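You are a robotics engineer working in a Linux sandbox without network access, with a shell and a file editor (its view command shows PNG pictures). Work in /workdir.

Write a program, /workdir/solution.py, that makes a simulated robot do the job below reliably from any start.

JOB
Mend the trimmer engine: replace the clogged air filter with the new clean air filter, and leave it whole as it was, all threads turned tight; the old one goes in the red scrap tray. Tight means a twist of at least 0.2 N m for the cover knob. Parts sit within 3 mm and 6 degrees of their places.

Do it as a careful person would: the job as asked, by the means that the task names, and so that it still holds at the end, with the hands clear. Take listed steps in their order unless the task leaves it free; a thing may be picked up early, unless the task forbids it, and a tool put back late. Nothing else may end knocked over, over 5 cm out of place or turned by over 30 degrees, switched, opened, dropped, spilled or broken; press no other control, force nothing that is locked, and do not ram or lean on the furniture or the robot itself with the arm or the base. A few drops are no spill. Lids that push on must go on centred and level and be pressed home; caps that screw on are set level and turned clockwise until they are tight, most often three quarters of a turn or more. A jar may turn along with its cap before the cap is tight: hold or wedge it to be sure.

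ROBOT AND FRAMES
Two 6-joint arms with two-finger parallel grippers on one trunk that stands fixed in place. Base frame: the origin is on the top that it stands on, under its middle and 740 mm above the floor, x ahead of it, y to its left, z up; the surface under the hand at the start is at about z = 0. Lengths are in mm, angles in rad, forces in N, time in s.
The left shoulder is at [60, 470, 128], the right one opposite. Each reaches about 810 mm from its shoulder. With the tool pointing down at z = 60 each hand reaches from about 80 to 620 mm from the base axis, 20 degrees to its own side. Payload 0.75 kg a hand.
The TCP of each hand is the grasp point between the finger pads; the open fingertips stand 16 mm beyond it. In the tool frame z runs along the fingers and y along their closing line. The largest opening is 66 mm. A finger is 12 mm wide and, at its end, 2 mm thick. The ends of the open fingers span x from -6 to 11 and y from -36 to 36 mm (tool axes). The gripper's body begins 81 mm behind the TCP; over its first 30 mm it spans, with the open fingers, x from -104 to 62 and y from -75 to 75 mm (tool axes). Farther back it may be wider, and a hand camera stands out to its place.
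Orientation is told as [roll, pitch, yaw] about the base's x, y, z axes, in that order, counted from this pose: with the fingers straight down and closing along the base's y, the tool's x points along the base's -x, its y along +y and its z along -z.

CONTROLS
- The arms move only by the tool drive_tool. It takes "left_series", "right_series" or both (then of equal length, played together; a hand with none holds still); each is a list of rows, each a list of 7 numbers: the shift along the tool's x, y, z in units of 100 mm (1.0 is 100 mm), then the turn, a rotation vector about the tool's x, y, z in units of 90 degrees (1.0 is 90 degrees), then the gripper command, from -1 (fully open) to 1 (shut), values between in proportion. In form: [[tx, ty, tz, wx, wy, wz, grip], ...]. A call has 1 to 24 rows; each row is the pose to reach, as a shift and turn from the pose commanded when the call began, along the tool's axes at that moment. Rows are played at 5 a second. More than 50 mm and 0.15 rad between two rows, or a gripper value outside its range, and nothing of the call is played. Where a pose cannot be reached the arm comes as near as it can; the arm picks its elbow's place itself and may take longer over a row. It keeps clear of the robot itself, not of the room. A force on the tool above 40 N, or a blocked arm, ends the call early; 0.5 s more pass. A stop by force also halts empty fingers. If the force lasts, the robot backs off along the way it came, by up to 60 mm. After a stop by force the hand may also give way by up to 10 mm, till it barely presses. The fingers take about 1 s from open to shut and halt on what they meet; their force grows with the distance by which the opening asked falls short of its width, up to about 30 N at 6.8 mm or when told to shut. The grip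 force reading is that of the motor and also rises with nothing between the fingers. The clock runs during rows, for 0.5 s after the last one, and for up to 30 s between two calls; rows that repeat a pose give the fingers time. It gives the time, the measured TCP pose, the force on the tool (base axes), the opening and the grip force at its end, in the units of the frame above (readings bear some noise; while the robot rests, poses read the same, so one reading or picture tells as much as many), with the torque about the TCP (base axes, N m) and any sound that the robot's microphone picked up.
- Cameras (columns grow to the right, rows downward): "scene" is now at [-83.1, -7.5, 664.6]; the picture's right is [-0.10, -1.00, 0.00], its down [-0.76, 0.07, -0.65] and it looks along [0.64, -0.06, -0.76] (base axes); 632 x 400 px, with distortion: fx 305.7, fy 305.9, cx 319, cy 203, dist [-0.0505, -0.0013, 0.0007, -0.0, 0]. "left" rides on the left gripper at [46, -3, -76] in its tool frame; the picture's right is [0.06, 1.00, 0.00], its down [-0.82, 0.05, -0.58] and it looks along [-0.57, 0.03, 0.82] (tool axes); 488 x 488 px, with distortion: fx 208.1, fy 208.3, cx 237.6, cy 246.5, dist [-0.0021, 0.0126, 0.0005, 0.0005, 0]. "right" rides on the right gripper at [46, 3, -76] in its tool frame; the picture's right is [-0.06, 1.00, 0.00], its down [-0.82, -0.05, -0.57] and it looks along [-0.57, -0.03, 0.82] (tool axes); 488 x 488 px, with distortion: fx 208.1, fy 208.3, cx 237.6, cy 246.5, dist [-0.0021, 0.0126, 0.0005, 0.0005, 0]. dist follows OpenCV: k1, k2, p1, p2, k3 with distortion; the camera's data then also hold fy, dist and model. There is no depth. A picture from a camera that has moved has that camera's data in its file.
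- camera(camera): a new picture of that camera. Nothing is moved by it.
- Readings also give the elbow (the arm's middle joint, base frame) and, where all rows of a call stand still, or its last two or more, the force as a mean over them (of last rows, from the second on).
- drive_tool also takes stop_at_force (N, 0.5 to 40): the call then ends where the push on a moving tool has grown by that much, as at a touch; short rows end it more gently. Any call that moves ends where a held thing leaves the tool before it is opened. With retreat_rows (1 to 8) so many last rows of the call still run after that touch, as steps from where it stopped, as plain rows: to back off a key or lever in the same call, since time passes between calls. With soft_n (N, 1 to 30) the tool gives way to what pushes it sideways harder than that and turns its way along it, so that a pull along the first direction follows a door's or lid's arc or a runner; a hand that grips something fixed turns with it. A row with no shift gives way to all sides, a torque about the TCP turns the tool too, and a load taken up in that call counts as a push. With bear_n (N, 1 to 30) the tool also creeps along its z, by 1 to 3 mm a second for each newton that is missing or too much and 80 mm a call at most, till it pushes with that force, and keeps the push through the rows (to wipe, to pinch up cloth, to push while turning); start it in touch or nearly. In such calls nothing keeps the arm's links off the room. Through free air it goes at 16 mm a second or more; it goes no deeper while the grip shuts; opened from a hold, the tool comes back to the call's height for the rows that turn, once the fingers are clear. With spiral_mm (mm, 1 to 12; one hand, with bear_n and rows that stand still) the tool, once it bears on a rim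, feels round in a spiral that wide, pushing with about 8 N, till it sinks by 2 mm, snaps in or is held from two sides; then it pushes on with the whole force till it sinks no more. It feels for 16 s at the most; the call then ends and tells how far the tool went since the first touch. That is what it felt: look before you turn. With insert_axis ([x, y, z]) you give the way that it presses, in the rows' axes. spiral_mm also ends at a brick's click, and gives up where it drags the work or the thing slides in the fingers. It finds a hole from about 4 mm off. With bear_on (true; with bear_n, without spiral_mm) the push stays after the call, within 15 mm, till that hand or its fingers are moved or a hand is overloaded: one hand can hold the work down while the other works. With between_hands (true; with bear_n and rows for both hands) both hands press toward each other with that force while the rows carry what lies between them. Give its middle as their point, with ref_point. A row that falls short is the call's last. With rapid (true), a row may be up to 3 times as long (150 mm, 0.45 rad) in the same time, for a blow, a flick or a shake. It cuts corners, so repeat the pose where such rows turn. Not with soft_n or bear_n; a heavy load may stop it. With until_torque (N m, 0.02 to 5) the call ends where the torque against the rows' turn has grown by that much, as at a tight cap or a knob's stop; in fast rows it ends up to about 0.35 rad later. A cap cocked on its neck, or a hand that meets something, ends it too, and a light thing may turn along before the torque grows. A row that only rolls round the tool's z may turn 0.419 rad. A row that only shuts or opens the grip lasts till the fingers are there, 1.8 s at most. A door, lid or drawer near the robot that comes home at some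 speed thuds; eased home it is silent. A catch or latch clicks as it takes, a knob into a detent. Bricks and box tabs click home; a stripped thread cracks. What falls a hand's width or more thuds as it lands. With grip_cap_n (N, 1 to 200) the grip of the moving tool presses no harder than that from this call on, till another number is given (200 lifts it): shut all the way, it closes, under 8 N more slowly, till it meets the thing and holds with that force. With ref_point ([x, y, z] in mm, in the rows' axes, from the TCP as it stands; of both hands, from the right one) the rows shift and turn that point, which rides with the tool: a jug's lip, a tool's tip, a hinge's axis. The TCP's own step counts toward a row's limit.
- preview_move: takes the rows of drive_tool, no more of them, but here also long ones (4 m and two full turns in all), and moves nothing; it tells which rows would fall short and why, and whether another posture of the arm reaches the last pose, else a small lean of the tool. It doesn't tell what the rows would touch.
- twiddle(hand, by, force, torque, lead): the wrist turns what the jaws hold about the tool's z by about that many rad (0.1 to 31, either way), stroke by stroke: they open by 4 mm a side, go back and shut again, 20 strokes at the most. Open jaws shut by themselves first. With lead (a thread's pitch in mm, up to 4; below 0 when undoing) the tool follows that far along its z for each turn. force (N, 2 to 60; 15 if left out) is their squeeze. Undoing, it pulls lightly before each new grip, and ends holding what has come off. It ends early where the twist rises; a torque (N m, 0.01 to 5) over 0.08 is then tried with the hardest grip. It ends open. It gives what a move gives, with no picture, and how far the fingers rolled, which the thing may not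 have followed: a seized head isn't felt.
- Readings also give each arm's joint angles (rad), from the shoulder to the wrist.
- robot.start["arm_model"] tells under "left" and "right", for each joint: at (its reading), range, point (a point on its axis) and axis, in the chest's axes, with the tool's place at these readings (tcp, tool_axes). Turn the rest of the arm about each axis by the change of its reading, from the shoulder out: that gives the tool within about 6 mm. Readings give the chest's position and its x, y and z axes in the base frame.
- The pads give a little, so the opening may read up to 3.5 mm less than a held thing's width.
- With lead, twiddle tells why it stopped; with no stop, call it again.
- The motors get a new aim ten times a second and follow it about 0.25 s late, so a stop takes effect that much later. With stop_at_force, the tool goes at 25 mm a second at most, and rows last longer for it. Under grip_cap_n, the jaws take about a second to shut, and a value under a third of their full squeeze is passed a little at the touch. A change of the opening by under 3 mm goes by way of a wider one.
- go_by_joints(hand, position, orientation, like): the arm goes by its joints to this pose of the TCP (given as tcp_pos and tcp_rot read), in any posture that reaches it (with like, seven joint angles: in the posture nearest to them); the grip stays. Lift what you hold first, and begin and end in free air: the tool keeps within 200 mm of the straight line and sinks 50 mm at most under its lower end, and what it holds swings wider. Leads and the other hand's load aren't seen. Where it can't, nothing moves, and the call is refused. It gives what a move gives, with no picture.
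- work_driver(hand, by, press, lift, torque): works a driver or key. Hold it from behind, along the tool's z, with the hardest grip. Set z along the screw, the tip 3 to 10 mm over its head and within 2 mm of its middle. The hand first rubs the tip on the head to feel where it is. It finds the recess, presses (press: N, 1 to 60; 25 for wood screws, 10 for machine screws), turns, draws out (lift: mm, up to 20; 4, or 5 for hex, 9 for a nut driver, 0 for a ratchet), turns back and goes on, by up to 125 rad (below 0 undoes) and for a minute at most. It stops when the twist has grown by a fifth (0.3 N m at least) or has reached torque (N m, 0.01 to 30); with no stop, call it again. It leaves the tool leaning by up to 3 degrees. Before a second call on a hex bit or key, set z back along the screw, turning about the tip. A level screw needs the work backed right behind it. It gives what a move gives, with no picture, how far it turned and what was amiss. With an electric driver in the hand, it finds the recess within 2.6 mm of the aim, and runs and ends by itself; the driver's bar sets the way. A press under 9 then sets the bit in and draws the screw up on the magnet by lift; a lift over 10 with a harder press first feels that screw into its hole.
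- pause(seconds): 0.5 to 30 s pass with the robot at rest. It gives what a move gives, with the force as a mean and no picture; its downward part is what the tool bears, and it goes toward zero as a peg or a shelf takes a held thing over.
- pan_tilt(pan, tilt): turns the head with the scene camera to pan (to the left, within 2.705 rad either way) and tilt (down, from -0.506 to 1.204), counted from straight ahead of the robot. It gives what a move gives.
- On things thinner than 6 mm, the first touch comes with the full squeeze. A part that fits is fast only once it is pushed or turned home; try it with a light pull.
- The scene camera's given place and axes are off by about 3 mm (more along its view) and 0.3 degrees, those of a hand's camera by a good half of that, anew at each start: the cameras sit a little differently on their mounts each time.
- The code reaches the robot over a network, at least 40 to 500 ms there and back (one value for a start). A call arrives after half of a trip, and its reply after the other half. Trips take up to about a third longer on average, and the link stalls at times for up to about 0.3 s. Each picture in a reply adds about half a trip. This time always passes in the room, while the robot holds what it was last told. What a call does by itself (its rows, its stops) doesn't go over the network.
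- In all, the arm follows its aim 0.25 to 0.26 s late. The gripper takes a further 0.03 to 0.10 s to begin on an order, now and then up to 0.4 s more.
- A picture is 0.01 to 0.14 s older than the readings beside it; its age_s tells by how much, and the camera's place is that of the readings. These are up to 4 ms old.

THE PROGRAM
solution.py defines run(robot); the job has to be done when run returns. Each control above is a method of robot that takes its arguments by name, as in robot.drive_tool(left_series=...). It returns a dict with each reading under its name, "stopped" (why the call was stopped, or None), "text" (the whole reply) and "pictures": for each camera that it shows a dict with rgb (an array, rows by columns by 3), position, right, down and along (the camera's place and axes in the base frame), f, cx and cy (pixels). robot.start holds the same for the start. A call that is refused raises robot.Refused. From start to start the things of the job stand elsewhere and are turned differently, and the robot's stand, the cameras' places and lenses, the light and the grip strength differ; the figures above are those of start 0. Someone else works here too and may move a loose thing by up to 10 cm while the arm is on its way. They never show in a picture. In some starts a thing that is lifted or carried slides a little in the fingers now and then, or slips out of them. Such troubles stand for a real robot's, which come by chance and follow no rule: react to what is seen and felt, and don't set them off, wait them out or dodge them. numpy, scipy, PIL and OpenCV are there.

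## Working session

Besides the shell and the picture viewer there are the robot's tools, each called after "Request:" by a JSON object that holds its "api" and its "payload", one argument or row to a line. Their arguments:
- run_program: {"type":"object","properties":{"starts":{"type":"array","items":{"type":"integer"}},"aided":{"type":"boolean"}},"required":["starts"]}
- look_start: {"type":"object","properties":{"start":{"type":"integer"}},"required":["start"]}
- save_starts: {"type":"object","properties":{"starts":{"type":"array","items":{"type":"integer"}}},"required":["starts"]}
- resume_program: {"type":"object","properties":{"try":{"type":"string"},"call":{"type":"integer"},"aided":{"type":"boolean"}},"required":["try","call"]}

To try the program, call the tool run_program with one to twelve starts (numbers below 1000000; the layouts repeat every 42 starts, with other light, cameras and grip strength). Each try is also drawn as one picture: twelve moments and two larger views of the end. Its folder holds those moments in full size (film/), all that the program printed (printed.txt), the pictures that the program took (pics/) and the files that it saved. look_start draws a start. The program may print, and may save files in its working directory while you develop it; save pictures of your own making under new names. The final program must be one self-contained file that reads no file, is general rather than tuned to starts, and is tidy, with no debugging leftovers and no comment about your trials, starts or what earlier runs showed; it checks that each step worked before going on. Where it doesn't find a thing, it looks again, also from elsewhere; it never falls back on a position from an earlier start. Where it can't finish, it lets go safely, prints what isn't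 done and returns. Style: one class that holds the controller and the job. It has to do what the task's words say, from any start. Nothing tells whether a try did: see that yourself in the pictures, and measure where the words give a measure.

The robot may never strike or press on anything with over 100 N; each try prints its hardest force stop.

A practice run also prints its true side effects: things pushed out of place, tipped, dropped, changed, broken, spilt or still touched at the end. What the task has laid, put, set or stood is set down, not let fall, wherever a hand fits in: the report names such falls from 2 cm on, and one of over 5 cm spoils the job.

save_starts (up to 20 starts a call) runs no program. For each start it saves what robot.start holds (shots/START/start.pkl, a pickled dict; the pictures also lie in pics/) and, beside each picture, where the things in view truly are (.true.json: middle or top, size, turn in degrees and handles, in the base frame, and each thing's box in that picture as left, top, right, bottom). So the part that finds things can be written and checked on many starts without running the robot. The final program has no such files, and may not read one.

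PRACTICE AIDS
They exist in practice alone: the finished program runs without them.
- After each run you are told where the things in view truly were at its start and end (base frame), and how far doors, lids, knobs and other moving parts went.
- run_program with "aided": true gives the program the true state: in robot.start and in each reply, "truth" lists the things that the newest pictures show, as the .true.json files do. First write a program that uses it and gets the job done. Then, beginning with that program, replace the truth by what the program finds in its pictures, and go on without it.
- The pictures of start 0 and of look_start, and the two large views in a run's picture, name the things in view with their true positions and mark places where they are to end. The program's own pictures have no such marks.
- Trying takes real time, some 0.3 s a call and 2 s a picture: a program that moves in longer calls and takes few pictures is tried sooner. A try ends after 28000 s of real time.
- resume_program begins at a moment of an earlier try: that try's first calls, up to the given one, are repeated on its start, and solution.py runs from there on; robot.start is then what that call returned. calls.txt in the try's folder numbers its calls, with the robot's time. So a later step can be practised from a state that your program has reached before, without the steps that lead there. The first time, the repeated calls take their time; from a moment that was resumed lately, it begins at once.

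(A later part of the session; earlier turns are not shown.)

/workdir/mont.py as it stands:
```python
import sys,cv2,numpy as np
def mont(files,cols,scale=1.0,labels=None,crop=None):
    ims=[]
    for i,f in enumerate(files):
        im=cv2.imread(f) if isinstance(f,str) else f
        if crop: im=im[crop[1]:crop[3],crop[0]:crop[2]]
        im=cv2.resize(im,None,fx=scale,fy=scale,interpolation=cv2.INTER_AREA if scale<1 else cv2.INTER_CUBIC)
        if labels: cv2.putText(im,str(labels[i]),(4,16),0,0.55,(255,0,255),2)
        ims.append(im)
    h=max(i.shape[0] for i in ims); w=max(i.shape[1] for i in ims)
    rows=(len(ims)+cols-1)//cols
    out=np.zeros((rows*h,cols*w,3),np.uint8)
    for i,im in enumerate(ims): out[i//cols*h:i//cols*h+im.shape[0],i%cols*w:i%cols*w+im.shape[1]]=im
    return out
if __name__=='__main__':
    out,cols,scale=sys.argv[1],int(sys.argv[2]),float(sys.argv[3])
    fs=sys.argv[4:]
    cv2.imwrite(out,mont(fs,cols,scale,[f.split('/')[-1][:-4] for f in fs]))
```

View /workdir/v/a.png

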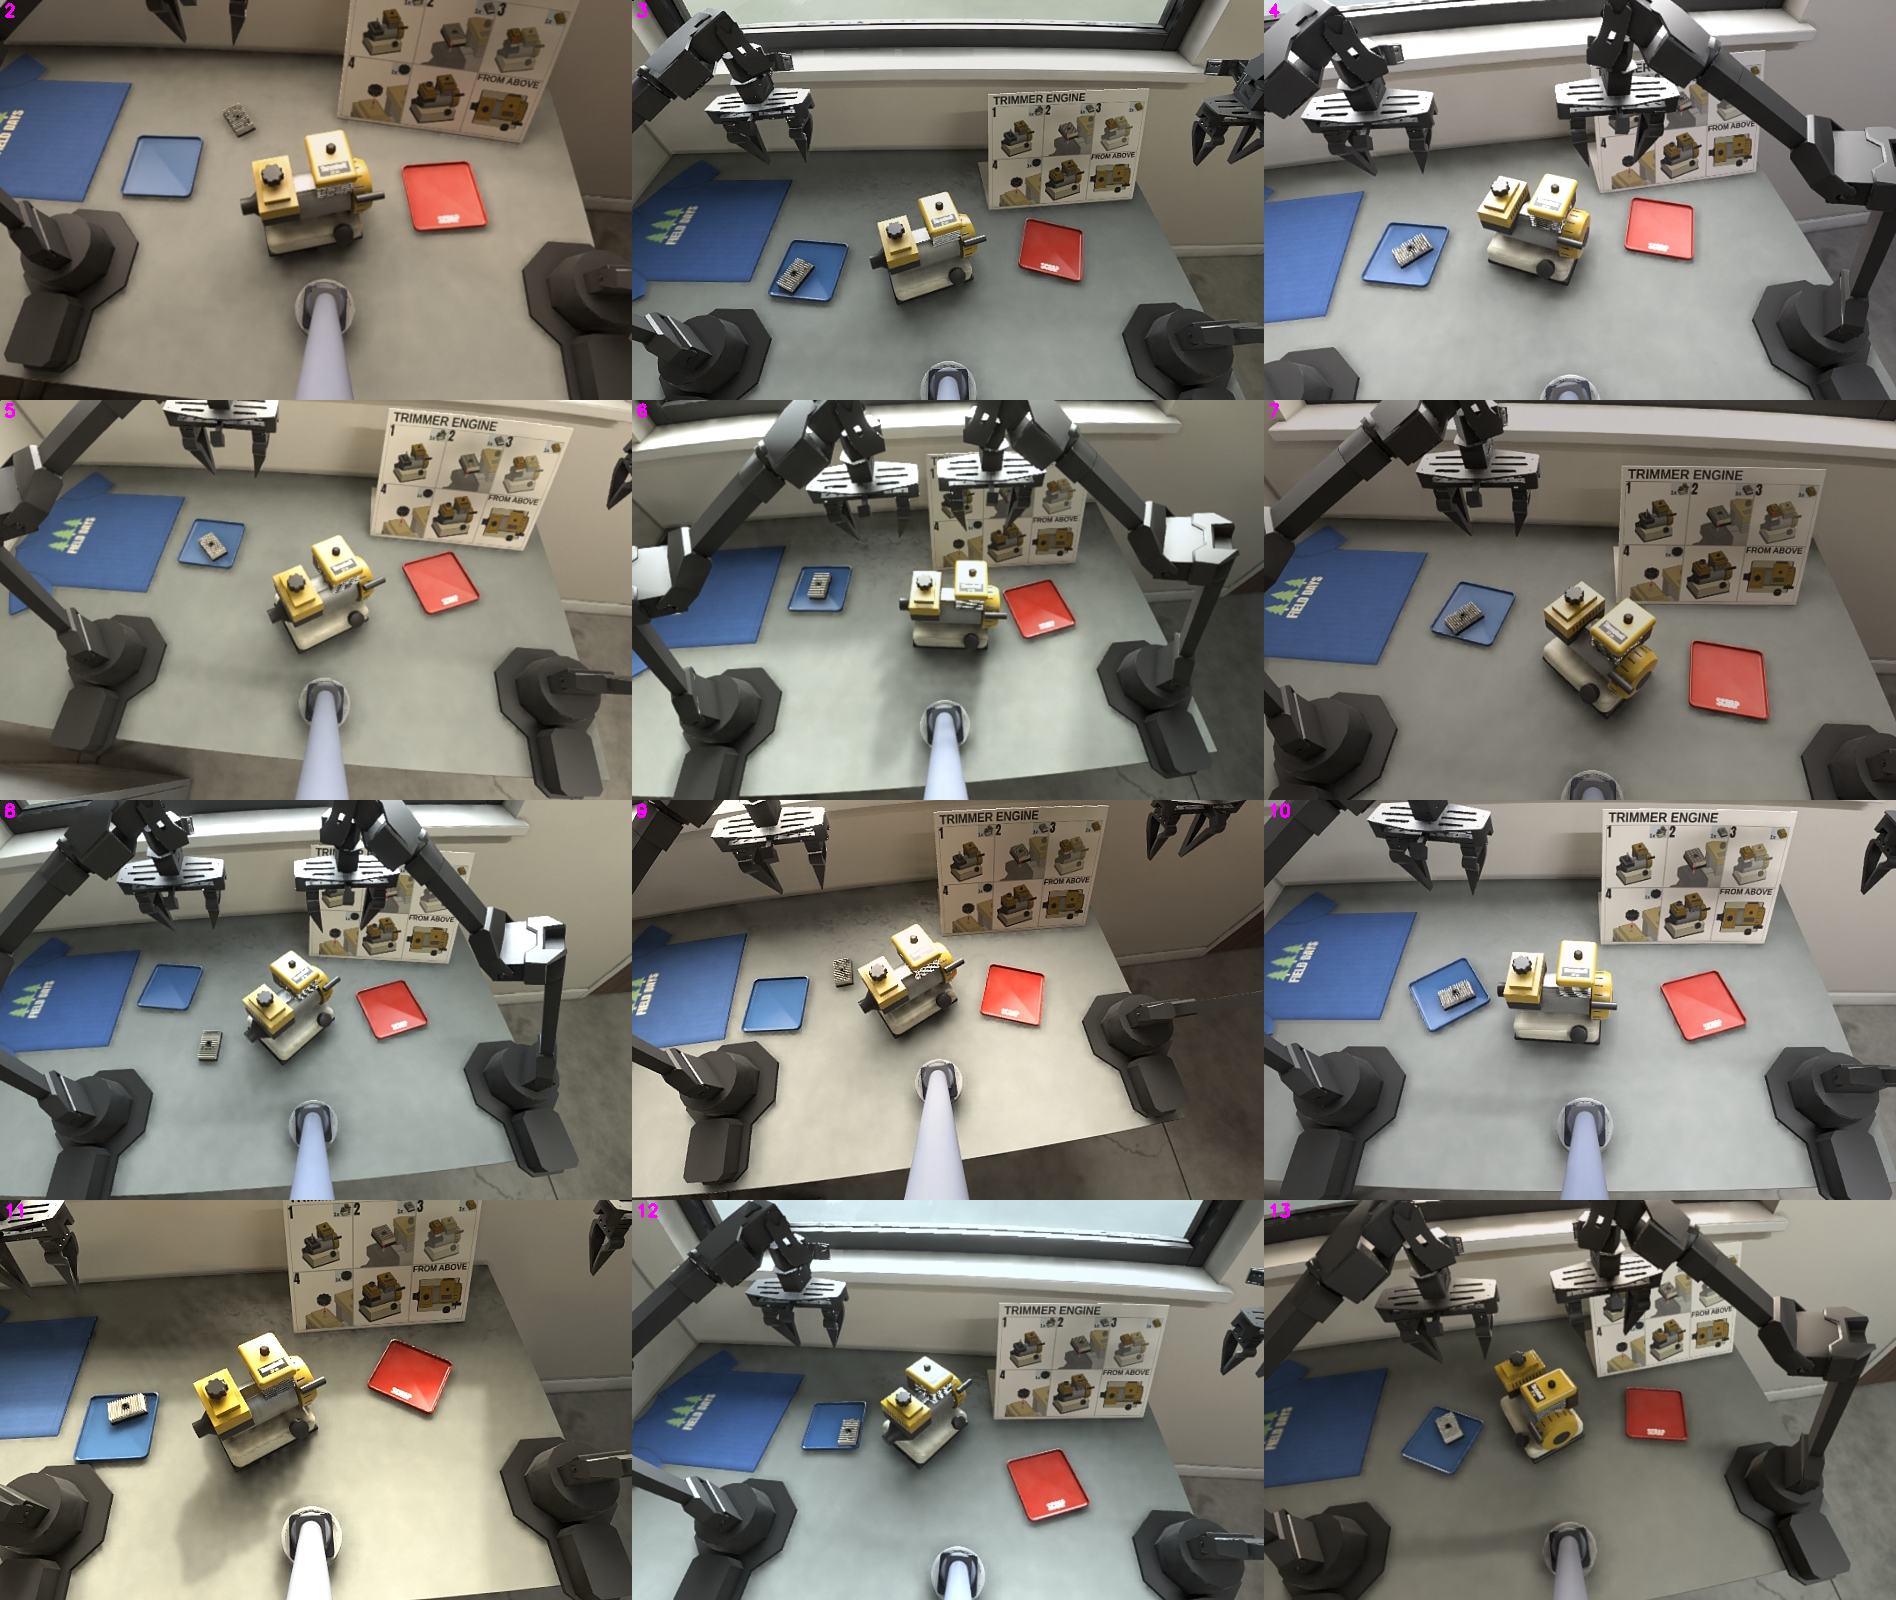

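View /workdir/v/b.png

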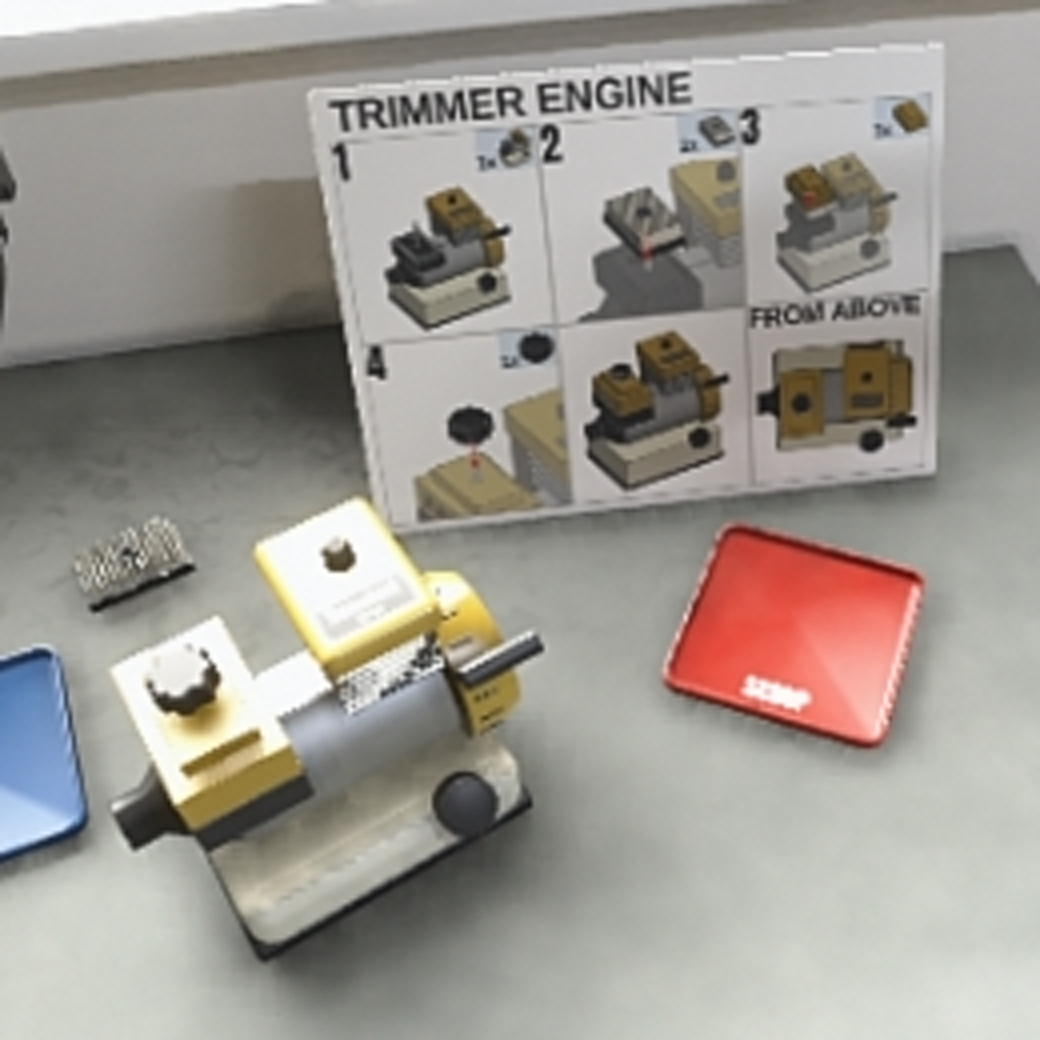

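```bash
cd /workdir; cat > base.py <<'E'
import numpy as np, pickle, cv2
from scipy.spatial.transform import Rotation as Rot
R0=np.diag([-1.,1.,-1.])
def rpy(r,p,y): return Rot.from_euler('xyz',[r,p,y]).as_matrix()@R0
class B:
    def __init__(s,robot):
        s.r=robot; s.last=dict(robot.start); s.grip={'left':-1,'right':-1}; s.log=[]; s.n=0
    def call(s,name,**k):
        out=getattr(s.r,name)(**k)
        s.n+=1
        s.last.update({a:b for a,b in out.items()})
        s.log.append((name,k,{a:b for a,b in out.items()}))
        return out
    def pose(s,h): return np.array(s.last[h+'_tcp_pos'],float), rpy(*s.last[h+'_tcp_rot'])
    def rel(s,h,dp,dR=np.zeros(3),grip=None,step=30,astep=0.12,hold=0,**k):
        p,R=s.pose(h)
        if grip is not None: s.grip[h]=grip
        d=R.T@np.asarray(dp,float); w=R.T@np.asarray(dR,float)
        n=int(max(1,np.ceil(np.linalg.norm(d)/step),np.ceil(np.linalg.norm(w)/astep)))
        rows=[[*(d*(i+1)/n/100),*(w*(i+1)/n/(np.pi/2)),s.grip[h]] for i in range(n)]
        rows+= [rows[-1]]*hold
        rows=[[float(x) for x in r] for r in rows]
        return s.call('drive_tool',**{h+'_series':rows},**k)
    def go(s,h,pt,Rt,it=1,**k):
        for i in range(it):
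            p,R=s.pose(h)
            out=s.rel(h,np.asarray(pt)-p,Rot.from_matrix(Rt@R.T).as_rotvec(),**k)
            p,R=s.pose(h)
            print(' go',h,np.round(pt,1),'err',np.round(p-pt,1),np.round(np.degrees(Rot.from_matrix(R@Rt.T).as_rotvec()),2),'F',out[h+'_wrist_force'],out['stopped'],'t',out['time'])
        return out
    def save(s): pickle.dump(s.log,open('log.pkl','wb'))
E
cat > exp1.py <<'E'
def run(robot):
    b=B(robot)
    T={t['name']:t for t in robot.start['truth']['things']} if isinstance(robot.start['truth'],dict) else {t['name']:t for t in robot.start['truth']}
    print(robot.start['truth'])
    K=np.array(T['cover knob']['centre']); yaw=np.radians(T['cover knob']['yaw']+90)
    try:
        out=b.go('right',[300,-400,325],rpy(0,0,0))
        print(out.keys()); print(out['text']); print(out['pictures'].keys())
        for dz,dx in ((120,0),(70,0),(40,0),(40,-40)):
            b.go('left',K+[dx,0,dz],rpy(0,0,yaw),it=3)
            out=b.call('camera',camera='left')
        print(out.keys()); print(out['text'])
        b.call('camera',camera='scene')
        for g in (0,0.5,1,-1):
            out=b.rel('left',[0,0,0],grip=g); print(out['left_width'],out['left_gripper_force'],out['time'])
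            b.call('camera',camera='left')
        for dy in (-0.7,0.7,1.5):
            b.go('left',K+[0,0,50],rpy(0,0,yaw+dy),it=2)
            b.call('camera',camera='left')
    finally:
        b.save()
E
cat base.py exp1.py > solution.py
```

```text
(no output)
```

Request:
{"api": "run_program", "payload": {
  "starts": [0],
  "aided": true
}}

```text
start 0: the program ran to its end; ended at 38 s after 35 calls; force stops 0; side effects: none; picture: runs/005_start0/film.png
truly, at the start (base frame, mm): trimmer engine middle [261.0, 4.0, 99.0], turned -102.0 degrees; clean air filter middle [385.0, 313.0, 15.0], turned -69.0 degrees; filter cover middle [274.0, 56.0, 157.0], turned -102.0 degrees; cover knob middle [274.0, 56.0, 186.0], turned -102.0 degrees; scrap tray top [259.0, -286.0, 4.0], turned -83.0 degrees; blue spares tray middle [385.0, 313.0, 6.0], turned -69.0 degrees; red scrap tray middle [259.0, -286.0, 6.0], turned -83.0 degrees; engine leaflet middle [529.0, -269.0, 133.0], turned -90.0 degrees
truly, at the end (base frame, mm): trimmer engine middle [261.0, 4.0, 99.0], turned -102.0 degrees; clean air filter middle [385.0, 313.0, 15.0], turned -69.0 degrees; filter cover middle [274.0, 56.0, 157.0], turned -102.0 degrees; cover knob middle [274.0, 56.0, 186.0], turned -102.0 degrees; scrap tray top [259.0, -286.0, 4.0], turned -83.0 degrees; red scrap tray middle [259.0, -286.0, 6.0], turned -83.0 degrees; engine leaflet middle [529.0, -269.0, 133.0], turned -90.0 degrees; blue spares tray middle [385.0, 313.0, 6.0], turned -69.0 degrees
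1
left_joint angles: [0.871, 0.155, 0.0, 1.047, 0.003, 1.955, 0.869]
left_elbow: [127.5, 387.7, 415.2]
right_tcp_pos: [301.7, -400.9, 323.0]
right_tcp_rot: [0.009, 0.005, -0.002]
right_wrist_force: [5.6, 2.1, 4.3]
right_moment: [0.0, -0.2, -0.04]
right_width: 65.9
right_gripper_force: 0.1
right_joint angles: [0.272, -0.307, 0.0, 1.571, 0.009, 1.881, 0.276]
right_elbow: [29.3, -480.5, 432.1]
right joints allow a turn about the tool's z of: [2.793, -3.316]
chest position: [0.1, -0.0, 128.2]
chest axes: [[1.0, 0.0, 0.0], [0.0, 1.0, 0.0], [0.0, 0.0, 1.0]]
head pan, tilt: [-0.098, 0.867]
dict_keys([])
 go left [274.  56. 306.] err [-0.6 -0.5  0.7] [ 0.05 -0.3   0.08] F [-6.6, 11.2, -9.6] None t 4.7
 go left [274.  56. 306.] err [ 0.2 -2.1 -2.9] [0.19 0.08 0.03] F [4.8, -10.2, 7.4] None t 5.7
 go left [274.  56. 306.] err [ 1.5 -0.9  0.8] [-0.34 -0.22  0.08] F [-5.8, 10.3, -10.3] None t 6.8
 go left [274.  56. 256.] err [ 0.3  0.1 -4.5] [ 0.82  0.53 -0.21] F [7.3, -15.0, 6.9] None t 8.4
 go left [274.  56. 256.] err [ 0.   1.  -4.3] [ 0.68  0.44 -0.03] F [5.9, -11.0, 2.4] None t 9.5
 go left [274.  56. 256.] err [0.  1.2 1.8] [-0.36 -0.33  0.08] F [1.3, -3.2, -2.2] None t 10.8
 go left [274.  56. 226.] err [ 1.1 -1.1  0.8] [ 0.09 -0.14  0.08] F [7.1, -14.4, 4.4] None t 12.4
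 go left [274.  56. 226.] err [ 0.4 -0.3 -0.2] [ 0.09 -0.14  0.03] F [7.6, -14.2, 5.6] None t 13.5
 go left [274.  56. 226.] err [-0.7  0.4  0. ] [-0.11  0.02  0.03] F [7.1, -14.0, 5.6] None t 14.5
 go left [234.  56. 226.] err [-0.3 -0.5  0.6] [-0.11  0.02 -0.43] F [5.6, -13.6, 5.1] None t 16.1
 go left [234.  56. 226.] err [-0.4 -0.2 -0.1] [ 0.11 -0.02 -0.09] F [6.3, -12.9, 4.0] None t 17.1
 go left [234.  56. 226.] err [-0.7  0.7  0.6] [-0.12 -0.03  0.08] F [5.5, -13.7, 5.0] None t 18.1
dict_keys(['stopped', 'text', 'taken', 'truth', 'pictures'])
taken
32.9 0.0 20.4
15.9 0.1 22.0
0.0 23.7 23.6
66.1 0.2 25.8
 go left [274.  56. 236.] err [-1.   3.1  7. ] [-0.81 -0.27  0.42] F [-5.9, 10.8, -6.4] None t 28.2
 go left [274.  56. 236.] err [ 1.   1.1 -0.5] [ 0.07 -0.09  0.2 ] F [-5.7, 11.7, -6.4] None t 29.3
 go left [274.  56. 236.] err [ 0.  -1.3  0.8] [-0.15 -0.21 -0.61] F [-4.7, 8.1, -5.0] None t 33.0
 go left [274.  56. 236.] err [-0.8 -1.8  0.6] [-0.34  0.14 -0.03] F [-1.6, 2.1, 0.0] None t 34.0
 go left [274.  56. 236.] err [ 0.2 -0.5 -0.9] [ 0.14  0.08 -0.2 ] F [1.1, -1.4, 0.7] None t 36.8
 go left [274.  56. 236.] err [ 0.1  0.  -2. ] [ 0.35  0.2  -0.03] F [3.6, -7.2, 4.3] None t 37.8
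```

```bash
cd /workdir; ls runs/005_start0 runs/005_start0/pics; head -c 2500 runs/005_start0/printed.txt; echo; head -20 runs/005_start0/calls.txt; python3 mont.py v/a.png 4 1.0 runs/005_start0/pics/*left.png
```

```text
runs/005_start0:
calls.txt
film
film.png
log.pkl
pics
printed.txt
solution.py

runs/005_start0/pics:
000_left.json
000_left.png
000_right.json
000_right.png
000_scene.json
000_scene.png
006_left.json
006_left.png
011_left.json
011_left.png
015_left.json
015_left.png
020_left.json
020_left.png
021_scene.json
021_scene.png
023_left.json
023_left.png
025_left.json
025_left.png
027_left.json
027_left.png
030_left.json
030_left.png
034_left.json
034_left.png
037_left.json
037_left.png
041_left.json
041_left.png
[{'name': 'trimmer engine', 'centre': [261.0, 4.0, 99.0], 'size': [234.0, 160.0, 197.0], 'yaw': -102.0, 'tilt': 0, 'foot_top_z': [0.0, 197.0]}, {'name': 'clean air filter', 'centre': [385.0, 313.0, 15.0], 'size': [45.0, 76.0, 22.0], 'yaw': -69.0, 'tilt': 0, 'foot_top_z': [4.0, 26.0]}, {'name': 'filter cover', 'centre': [274.0, 56.0, 157.0], 'size': [60.0, 94.0, 38.0], 'yaw': -102.0, 'tilt': 0, 'foot_top_z': [138.0, 176.0]}, {'name': 'cover knob', 'centre': [274.0, 56.0, 186.0], 'size': [34.0, 34.0, 20.0], 'yaw': -102.0, 'tilt': 0, 'foot_top_z': [176.0, 196.0]}, {'name': 'scrap tray', 'top': [259.0, -286.0, 4.0], 'size': [144.0, 144.0], 'yaw': -83.0}, {'name': 'blue spares tray', 'centre': [385.0, 313.0, 6.0], 'size': [150.0, 150.0, 12.0], 'yaw': -69.0, 'tilt': 0, 'foot_top_z': [0.0, 12.0]}, {'name': 'red scrap tray', 'centre': [259.0, -286.0, 6.0], 'size': [150.0, 150.0, 12.0], 'yaw': -83.0, 'tilt': 0, 'foot_top_z': [0.0, 12.0]}, {'name': 'engine leaflet', 'centre': [529.0, -269.0, 133.0], 'size': [420.0, 193.0, 265.0], 'yaw': -90.0, 'tilt': 0, 'foot_top_z':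 [0.0, 265.0]}]
 go right [ 300 -400  325] err [ 1.7 -0.9 -2. ] [ 0.52  0.29 -0.12] F [5.6, 2.1, 4.3] None t 2.9
dict_keys(['stopped', 'text', 'time', 'left_tcp_pos', 'left_tcp_rot', 'left_wrist_force', 'left_moment', 'left_width', 'left_gripper_force', 'left_joint angles', 'left_elbow', 'right_tcp_pos', 'right_tcp_rot', 'right_wrist_force', 'right_moment', 'right_width', 'right_gripper_force', 'right_joint angles', 'right_elbow', "right joints allow a turn about the tool's z of", 'chest position', 'chest axes', 'head pan, tilt', 'truth', 'pictures'])
time: 2.9
left_tcp_pos: [305.6, 176.9, 322.9]
left_tcp_rot: [0.011, 0.012, -0.004]
left_wrist_force: [0.8, -0.8, 1.9]
left_moment: [0.08, 0.04, 0.01]
left_width: 65.8
left_gripper_force: 0.1
left_joint angles: [0.871, 0.155, 0.0, 1.047, 0.003, 1.955, 0.869]
left_elbow: [127.5, 387.7, 415.2]
right_tcp_pos: [301.7, -400.9, 323.0]
right_tcp_rot: [0.009, 0.005, -0.002]
right_wrist_force: [5.6, 2.1, 4.3]
right_moment: [0.0, -0.2, -0.04]
right_width: 65.9
right_gripper_force: 0.1
right_joint angles: [0.272, -0.307, 0.0, 1.571, 0.009, 1.881, 0.276]
right_elbow: [29.3, -480.5, 432.1]
right joints allow a turn about the tool's z of: [2.793, -3.316]
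chest position: [0.1, -0.0, 128.2]
chest axes: [[1.0, 0.0, 0.0], [0.0, 1.0, 0.0], [0.0, 0.0, 1.0]]
head pan, tilt: [-0.098, 0.867]
dict_keys([])
 go left [274.  56. 306.] err [-0.6 -0.5  0.7] [ 0.05 -0.3   0.08] F [-6.6,
1 2.9 s drive_tool
2 4.7 s drive_tool
3 5.7 s drive_tool
4 6.8 s drive_tool
5 7.1 s camera
6 8.4 s drive_tool
7 9.5 s drive_tool
8 10.8 s drive_tool
9 11.1 s camera
10 12.4 s drive_tool
11 13.5 s drive_tool
12 14.5 s drive_tool
13 14.7 s camera
14 16.1 s drive_tool
15 17.1 s drive_tool
16 18.1 s drive_tool
17 18.4 s camera
18 18.8 s camera
19 20.4 s drive_tool
20 20.7 s camera
```

View /workdir/v/a.png

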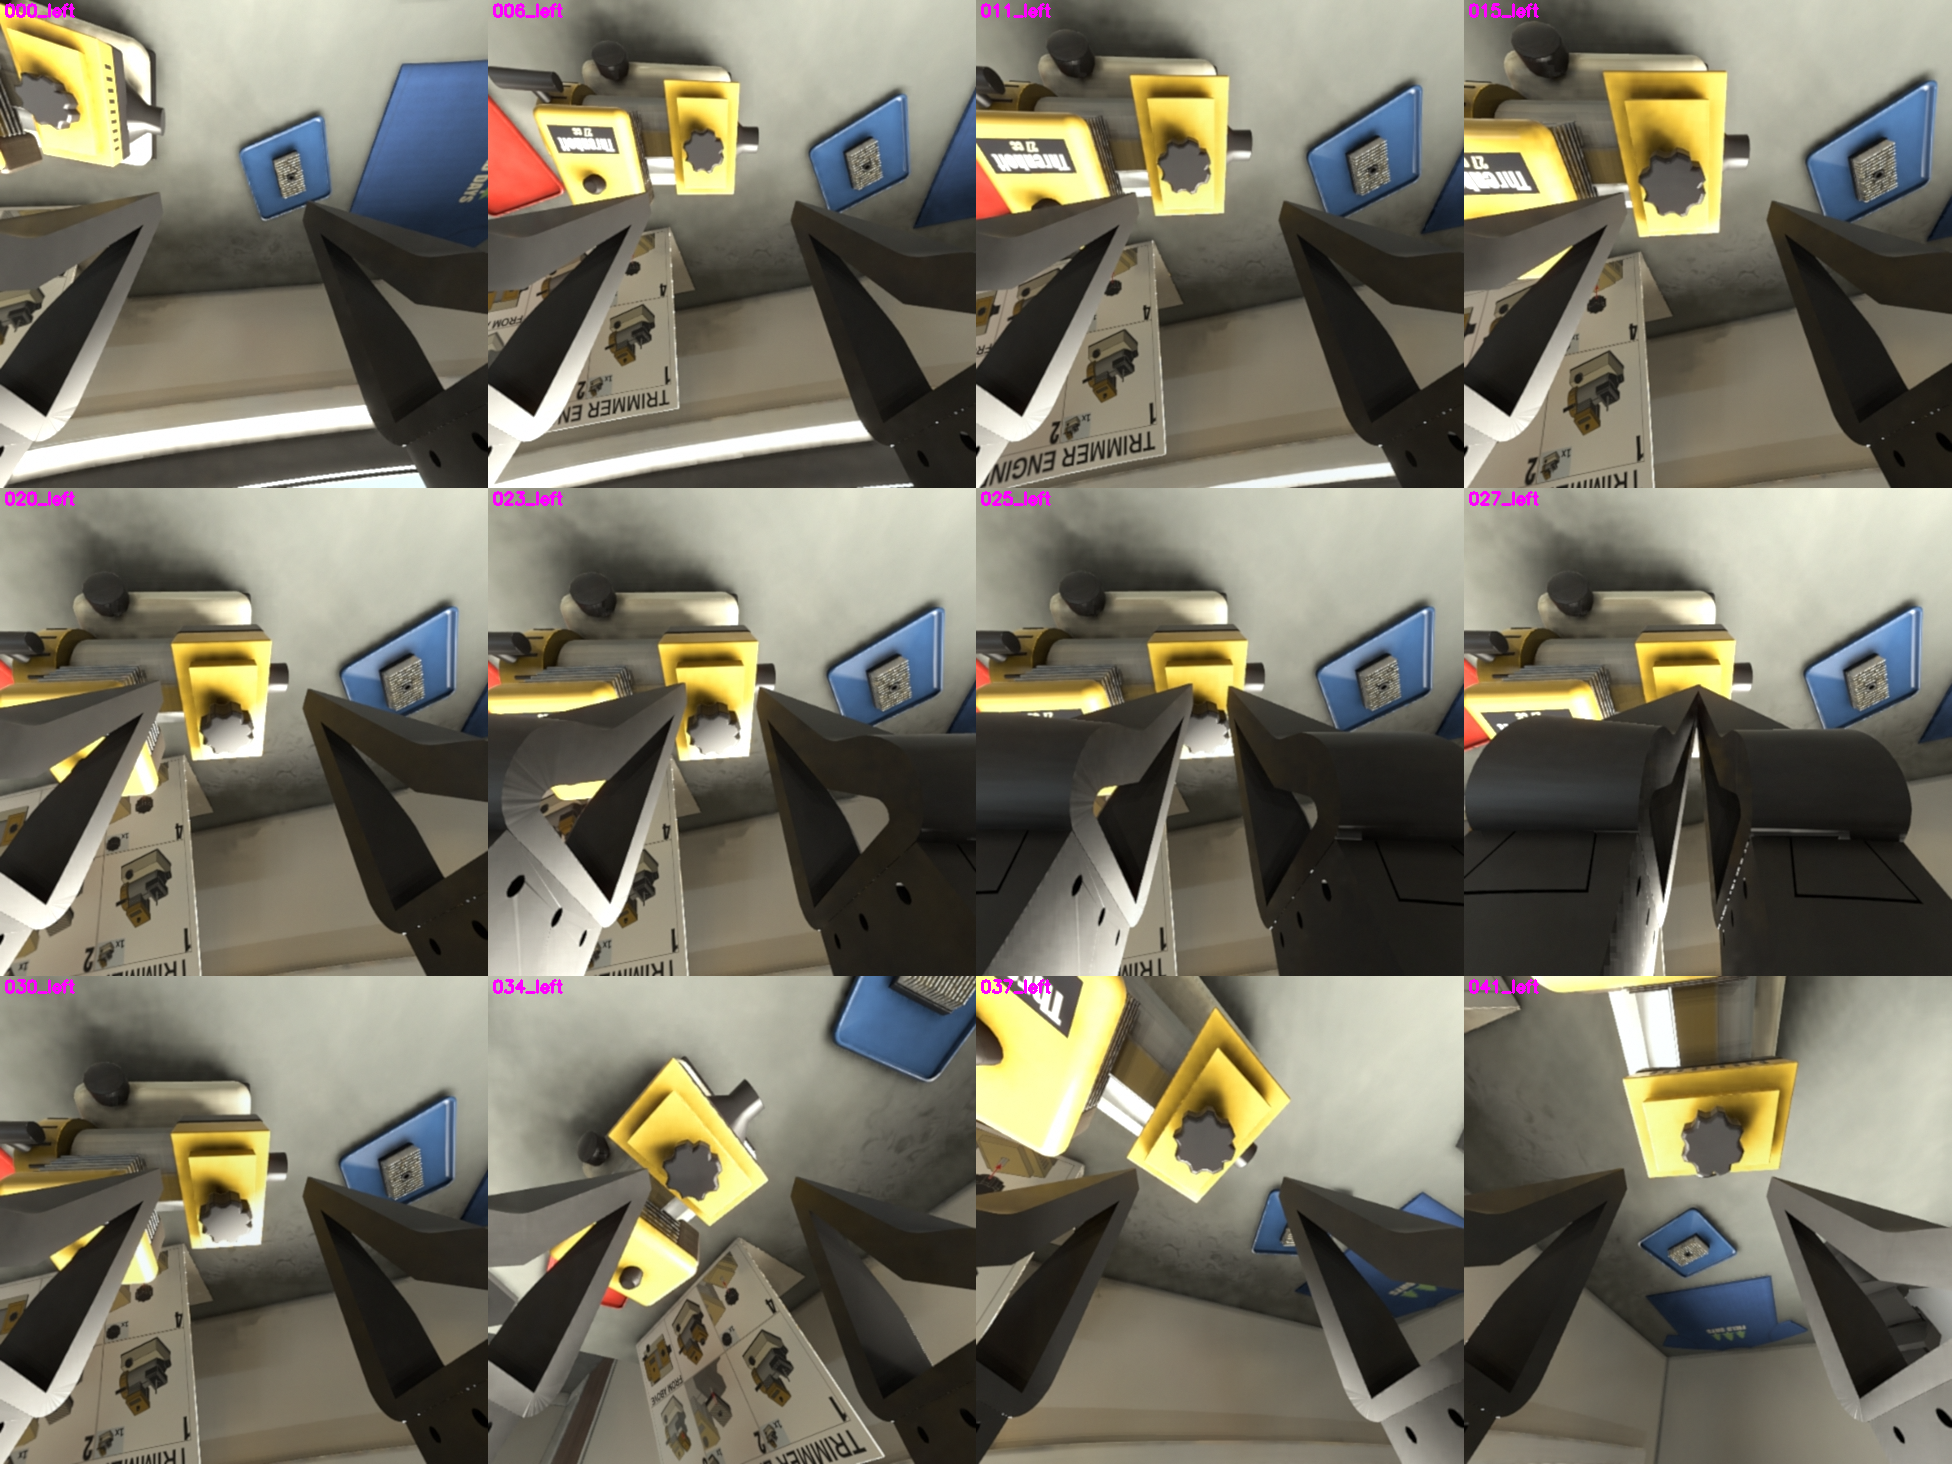

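```bash
cd /workdir; cat > zoom.py <<'E'
import sys,cv2,numpy as np
def zoom(f,x0,y0,x1,y1,s,grid=True,gamma=1.0):
    im=cv2.imread(f) if isinstance(f,str) else f
    z=cv2.resize(im[y0:y1,x0:x1],None,fx=s,fy=s,interpolation=cv2.INTER_CUBIC)
    if gamma!=1: z=(255*(z/255.)**gamma).astype(np.uint8)
    if grid:
        for x in range((x0+19)//20*20,x1,20):
            X=int((x-x0+.5)*s); cv2.line(z,(X,0),(X,8),(255,0,255),1); cv2.putText(z,str(x),(X-12,20),0,0.4,(255,0,255),1)
        for y in range((y0+19)//20*20,y1,20):
            Y=int((y-y0+.5)*s); cv2.line(z,(0,Y),(8,Y),(255,0,255),1); cv2.putText(z,str(y),(10,Y+4),0,0.4,(255,0,255),1)
    return z
E
python3 -c "
from zoom import *; from mont import mont
P='runs/005_start0/pics/'
cv2.imwrite('v/a.png',mont([zoom(P+'015_left.png',120,55,300,245,4),zoom(P+'020_left.png',140,110,320,290,4),zoom(P+'034_left.png',110,70,290,260,4),zoom(P+'000_left.png',0,0,180,190,4)],2))
"
```

```text
(no output)
```

View /workdir/v/a.png

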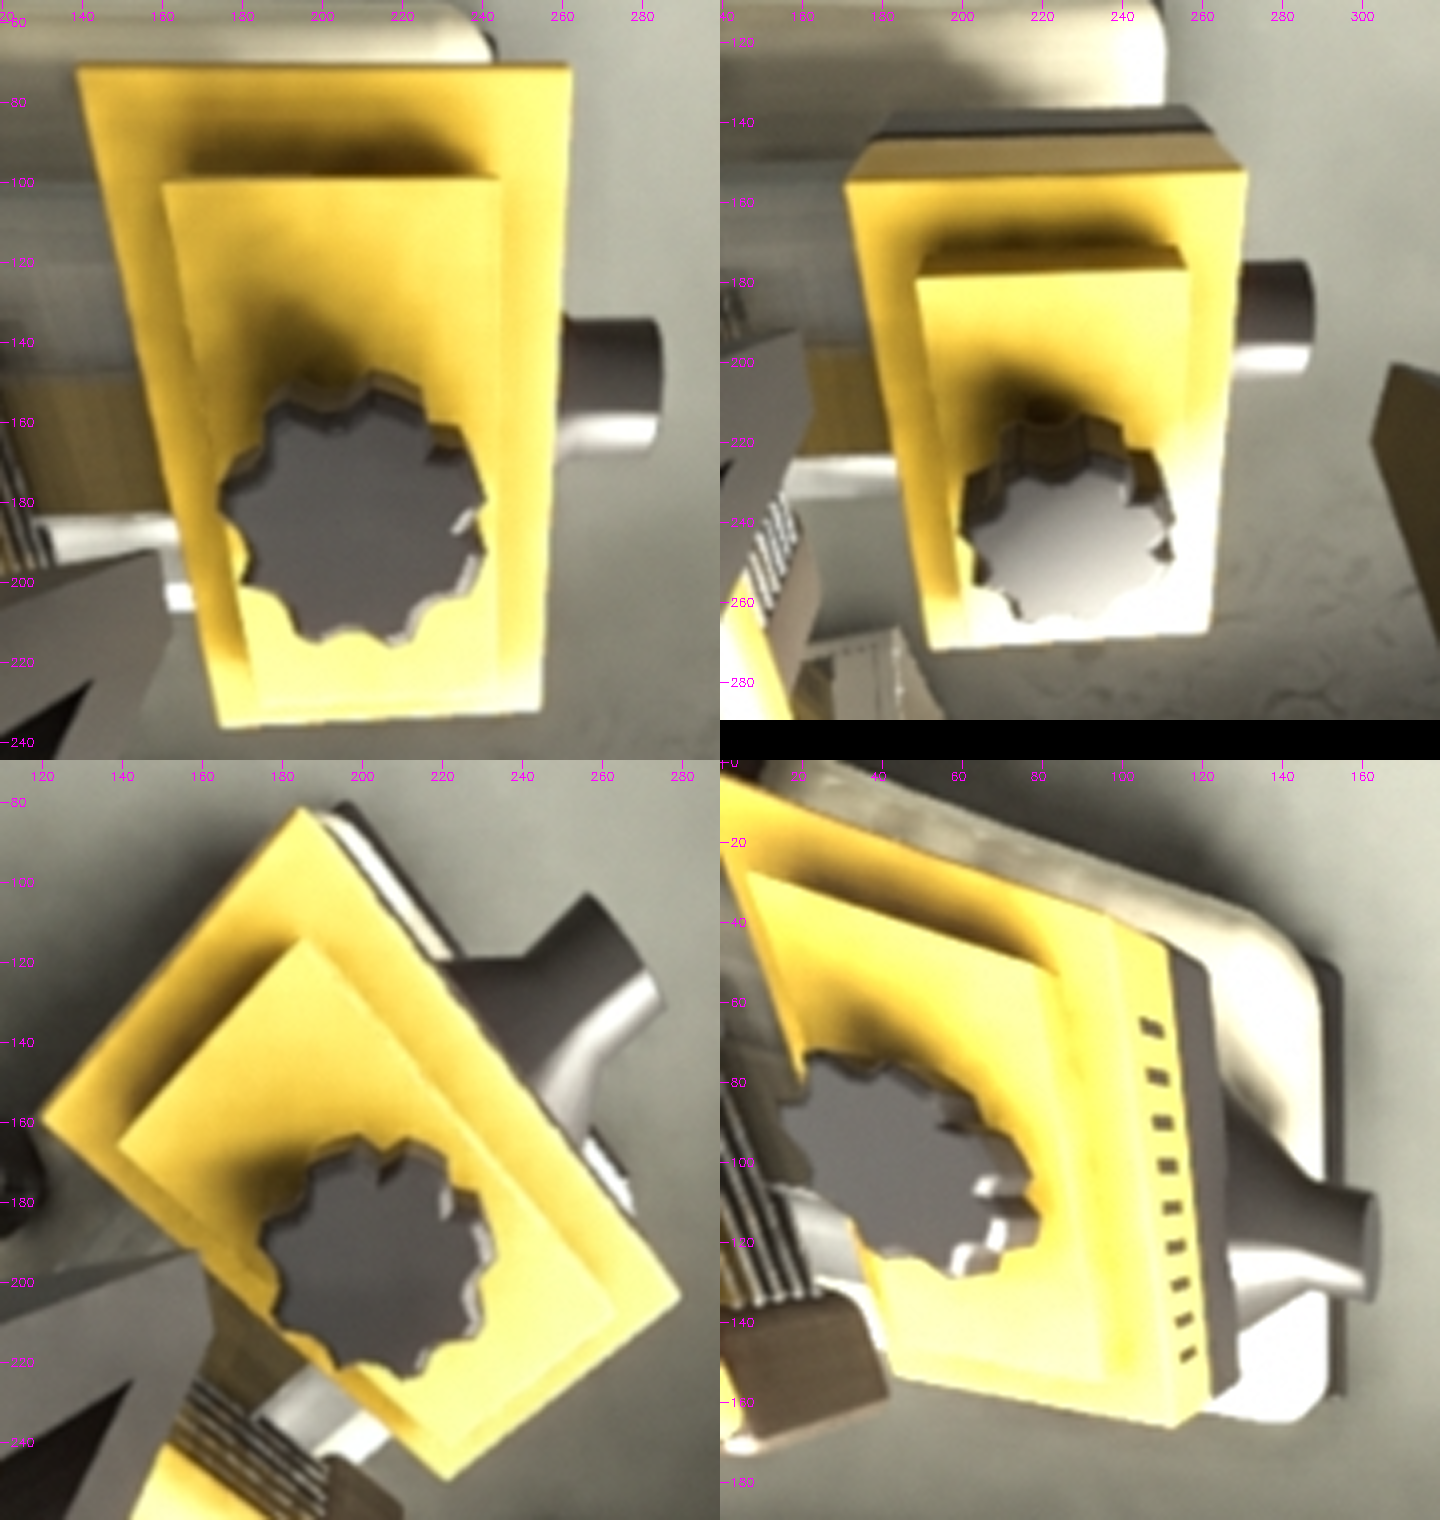

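```bash
cd /workdir; cat > ba0.py <<'E'
import numpy as np,json,cv2
from scipy.optimize import least_squares
from scipy.spatial.transform import Rotation as Rot
P='runs/005_start0/pics/'
def cam(n):
    c=json.load(open(P+n+'.json')); return c
def proj(c,Rc,pc,X):
    Xc=(X-pc)@Rc
    K=np.array([[c['f'],0,c['cx']],[0,c['fy'],c['cy']],[0,0,1]])
    return cv2.projectPoints(Xc,np.zeros(3),np.zeros(3),K,np.array(c['dist'],float))[0][:,0]
Re=Rot.from_euler('z',-102,degrees=True).as_matrix(); pe=np.array([274,56,0.])
def pts(q):
    zt,rx,ry=q[:3]
    return dict(a=[30,-47,zt],b=[-30,-47,zt],c=[-30,47,zt],d=[30,47,zt],ra=[rx,-ry,176],rb=[-rx,-ry,176],rc=[-rx,ry,176],rd=[rx,ry,176],
      ra0=[rx,-ry,zt],rb0=[-rx,-ry,zt],a0=[30,-47,138],b0=[-30,-47,138],c0=[-30,47,138],ha=[30,-47,q[3]],hb=[-30,-47,q[3]])
obs={'015_left':dict(a=(138.7,71),b=(262.2,70.3),c=(254.3,231.6),d=(164.3,236),ra=(160.2,99.8),rb=(243.8,98.8)),
'020_left':dict(a=(170.8,155),b=(271.2,151.3),c=(261.8,267),d=(191.8,271.3),ra=(188.5,179.1),rb=(256,176.2),ra0=(191,173.8),rb0=(253.2,170.8),a0=(177.2,144.7),b0=(262.8,142),ha=(182,137.3),hb=(256.5,135.3)),
'034_left':dict(a=(119.5,158.8),b=(184.8,81.3),c=(279.7,203.3),d=(220.7,249.3),ra=(138.5,165.7),rb=(185.3,113.5),rc=(263.5,207)),
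'000_left':dict(b=(96.5,37.7),c=(112.3,166),d=(42.8,153),ra=(6,27),rb=(83,52),rc=(95.3,155),b0=(111.3,45),c0=(122,161))}
def res(x):
    r=[];m=pts(x)
    for i,(n,o) in enumerate(obs.items()):
        c=cam(n); Rc=np.array([c['right'],c['down'],c['along']]).T; pc=np.array(c['position'])
        d=x[4+6*i:10+6*i]
        Rc=Rot.from_rotvec(d[3:]).as_matrix()@Rc; pc=pc+d[:3]
        X=np.array([m[k] for k in o],float)@Re.T+pe
        r.append((proj(c,Rc,pc,X)-np.array(list(o.values()))).ravel())
    return np.concatenate(r)
x=np.r_[168,20,33,124,np.zeros(24)]
s=least_squares(res,x); print(s.x[:4],np.sqrt(np.mean(s.fun**2)))
for i,n in enumerate(obs):
    d=s.x[4+6*i:10+6*i]; c=cam(n)
    Rc=np.array([c['right'],c['down'],c['along']]).T
    tcp=Rc@np.array([[0.06,1,0],[-.82,.05,-.58],[-.57,.03,.82]])@np.array([-46,3,76])
    print(n,'cam d',d[:3].round(1),np.degrees(d[3:]).round(2),'tcp d',(d[:3]+np.cross(d[3:],tcp)).round(1))
E
python3 ba0.py
```

```text
[165.95197629  20.24904548  35.47677052 109.89992591] 1.2308208383152595
015_left cam d [17.1  5.1 -1.5] [ 5.65  0.87 -2.81] tcp d [15.6 10.3 -2.8]
020_left cam d [11.5  7.4 -3.6] [ 4.64 -2.38 -4.28] tcp d [14.1 10.2 -2.2]
034_left cam d [14.   3.2 -0.5] [ 4.71 -1.32 -3.76] tcp d [13.5  7.4 -2.6]
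000_left cam d [ 6.2 -1.6 -1. ] [ 6.71 -1.   -2.45] tcp d [7.7 5.4 0.3]
```

```bash
cd /workdir; cat >> ba0.py <<'E'
print('free')
def pts(q):
    zt,rx,ry,zh,w=q[:5]; L=47
    return dict(a=[w,-L,zt],b=[-w,-L,zt],c=[-w,L,zt],d=[w,L,zt],ra=[rx,-ry,176],rb=[-rx,-ry,176],rc=[-rx,ry,176],rd=[rx,ry,176],
      ra0=[rx,-ry,zt],rb0=[-rx,-ry,zt],a0=[w,-L,138],b0=[-w,-L,138],c0=[-w,L,138],ha=[w,-L,zh],hb=[-w,-L,zh])
def res(x):
    r=[];m=pts(x)
    for i,(n,o) in enumerate(obs.items()):
        c=cam(n); Rc=np.array([c['right'],c['down'],c['along']]).T; pc=np.array(c['position'])
        d=x[5+6*i:11+6*i]
        Rc=Rot.from_rotvec(d[3:]).as_matrix()@Rc; pc=pc+d[:3]
        X=np.array([m[k] for k in o],float)@Re.T+pe
        r.append((proj(c,Rc,pc,X)-np.array(list(o.values()))).ravel())
    return np.concatenate(r)
x=np.r_[168,20,33,124,30,np.zeros(24)]
s=least_squares(res,x); print(s.x[:5],np.sqrt(np.mean(s.fun**2))); print(s.fun.round(1).reshape(-1,2).T)
for i,n in enumerate(obs):
    d=s.x[5+6*i:11+6*i]; c=cam(n)
    Rc=np.array([c['right'],c['down'],c['along']]).T
    tcp=Rc@np.array([[0.06,1,0],[-.82,.05,-.58],[-.57,.03,.82]])@np.array([-46,3,76])
    print(n,'cam d',d[:3].round(1),np.degrees(d[3:]).round(2),'tcp d',(d[:3]+np.cross(d[3:],tcp)).round(1))
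E
python3 ba0.py
```

```text
[165.95197629  20.24904548  35.47677052 109.89992591] 1.2308208383152595
015_left cam d [17.1  5.1 -1.5] [ 5.65  0.87 -2.81] tcp d [15.6 10.3 -2.8]
020_left cam d [11.5  7.4 -3.6] [ 4.64 -2.38 -4.28] tcp d [14.1 10.2 -2.2]
034_left cam d [14.   3.2 -0.5] [ 4.71 -1.32 -3.76] tcp d [13.5  7.4 -2.6]
000_left cam d [ 6.2 -1.6 -1. ] [ 6.71 -1.   -2.45] tcp d [7.7 5.4 0.3]
free
[166.14113866  20.47794514  35.41218523 107.80548266  30.50318922] 1.199816829543091
[[-0.6 -1.  -1.8  6.  -0.7 -0.4 -0.8  0.   0.2  0.3 -0.2  0.7 -1.1  1.1
  -0.2 -0.   0.4 -0.3 -0.1 -0.2  0.6 -0.5  0.9  0.2 -1.1  1.6  1.4 -1.6
   0.  -3.2  1.3  0.5  0.6]
 [-2.1  2.4  1.8  0.3 -2.   0.5 -0.4  0.1 -0.9 -0.5 -0.2  0.  -0.1  0.5
   0.3  0.6  0.2  0.3  0.2 -0.9  0.4  0.6  0.2  0.6 -0.9  0.5  0.3 -0.1
   0.1  0.  -0.7  0.9 -1.4]]
015_left cam d [19.3  5.3  0. ] [ 5.55  1.74 -2.89] tcp d [16.6 10.4 -2. ]
020_left cam d [11.8  7.3 -2. ] [ 4.69 -2.12 -4.29] tcp d [14.1 10.1 -0.8]
034_left cam d [15.8  5.  -0. ] [ 4.06 -0.67 -3.82] tcp d [14.4  8.3 -2.1]
000_left cam d [ 7.5  0.1 -0.5] [ 6.44 -0.82 -2.69] tcp d [8.8 6.5 0.6]
```

```bash
cd /workdir; sed -i 's/d=(164.3,236)/d=(174.3,236)/' ba0.py; python3 ba0.py
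```

```text
[166.00725081  20.23377537  35.71439618 109.99876501] 0.649527445951847
015_left cam d [13.4  7.7 -2.2] [ 4.4  -0.77 -4.03] tcp d [13.9 10.4 -2.1]
020_left cam d [11.   7.5 -3.8] [ 4.61 -2.55 -4.27] tcp d [13.9 10.2 -2.3]
034_left cam d [13.   3.3 -0.4] [ 4.69 -1.68 -3.72] tcp d [13.   7.5 -2.3]
000_left cam d [ 5.7 -1.6 -0.5] [ 6.75 -1.11 -2.44] tcp d [7.3 5.5 0.8]
free
[165.97944458  20.17295581  35.73440919 110.59457814  29.86063695] 0.6449754076263531
[[-0.1 -0.6  0.1  0.7 -0.1  0.3 -0.4 -0.4 -0.3  0.9 -0.2  0.7 -1.   1.
   0.1 -0.4  0.3 -0.1 -0.3 -0.5  0.   0.3  0.8  0.2 -0.4  1.5  1.  -0.9
   0.6 -3.1  1.3  0.1 -0. ]
 [-0.5  0.3  0.4 -0.2 -0.1  0.2 -0.3  0.3 -0.3 -0.1 -0.1  0.1 -0.3  0.3
  -0.1  0.3  0.1  0.2 -0.2 -0.4  0.6  0.3 -0.1  0.4 -0.4  0.7  0.4  0.2
  -0.5 -0.2 -0.   0.7 -1.4]]
015_left cam d [12.9  7.7 -2.6] [ 4.41 -0.98 -4.02] tcp d [13.7 10.4 -2.3]
020_left cam d [10.9  7.5 -4.2] [ 4.6  -2.63 -4.27] tcp d [13.9 10.2 -2.7]
034_left cam d [12.4  2.8 -0.6] [ 4.85 -1.88 -3.7 ] tcp d [12.7  7.3 -2.5]
000_left cam d [ 5.3 -2.  -0.7] [ 6.81 -1.17 -2.37] tcp d [7.  5.3 0.7]
```

```bash
cd /workdir; cat > exp2.py <<'E'
def run(robot):
    b=B(robot)
    K=np.array([274,56,0.]); yaw=np.radians(-12)
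    d=np.array([13.7,10,-2.3]); W=Rot.from_rotvec(np.radians([4.6,-1.8,-4.0])).as_matrix()
    def go(p,y=yaw,**k): return b.go('left',np.asarray(p)-d,W.T@rpy(0,0,y),**k)
    def pic(c='left'): b.call('camera',camera=c)
    def show(o): print('>>',o['text'].split('left_tcp_pos')[0].replace('\n',' | '),[l for l in o['text'].split('\n') if not l.startswith(('right','chest','head','left_elbow','time'))],o['stopped'])
    try:
        b.go('right',[300,-400,325],rpy(0,0,0))
        go(K+[0,0,250],it=2); pic()
        go(K+[0,0,220],it=2); pic()
        go(K+[0,0,197],it=2); pic()
        show(b.rel('left',[0,0,0],grip=1,grip_cap_n=15)); pic()
        for i in range(2):
            o=b.call('twiddle',hand='left',by=-31,force=25,lead=-1); show(o); pic()
            if o['left_gripper_force']>5: break
    finally:
        b.save()
E
cat base.py exp2.py > solution.py
```

```text
(no output)
```

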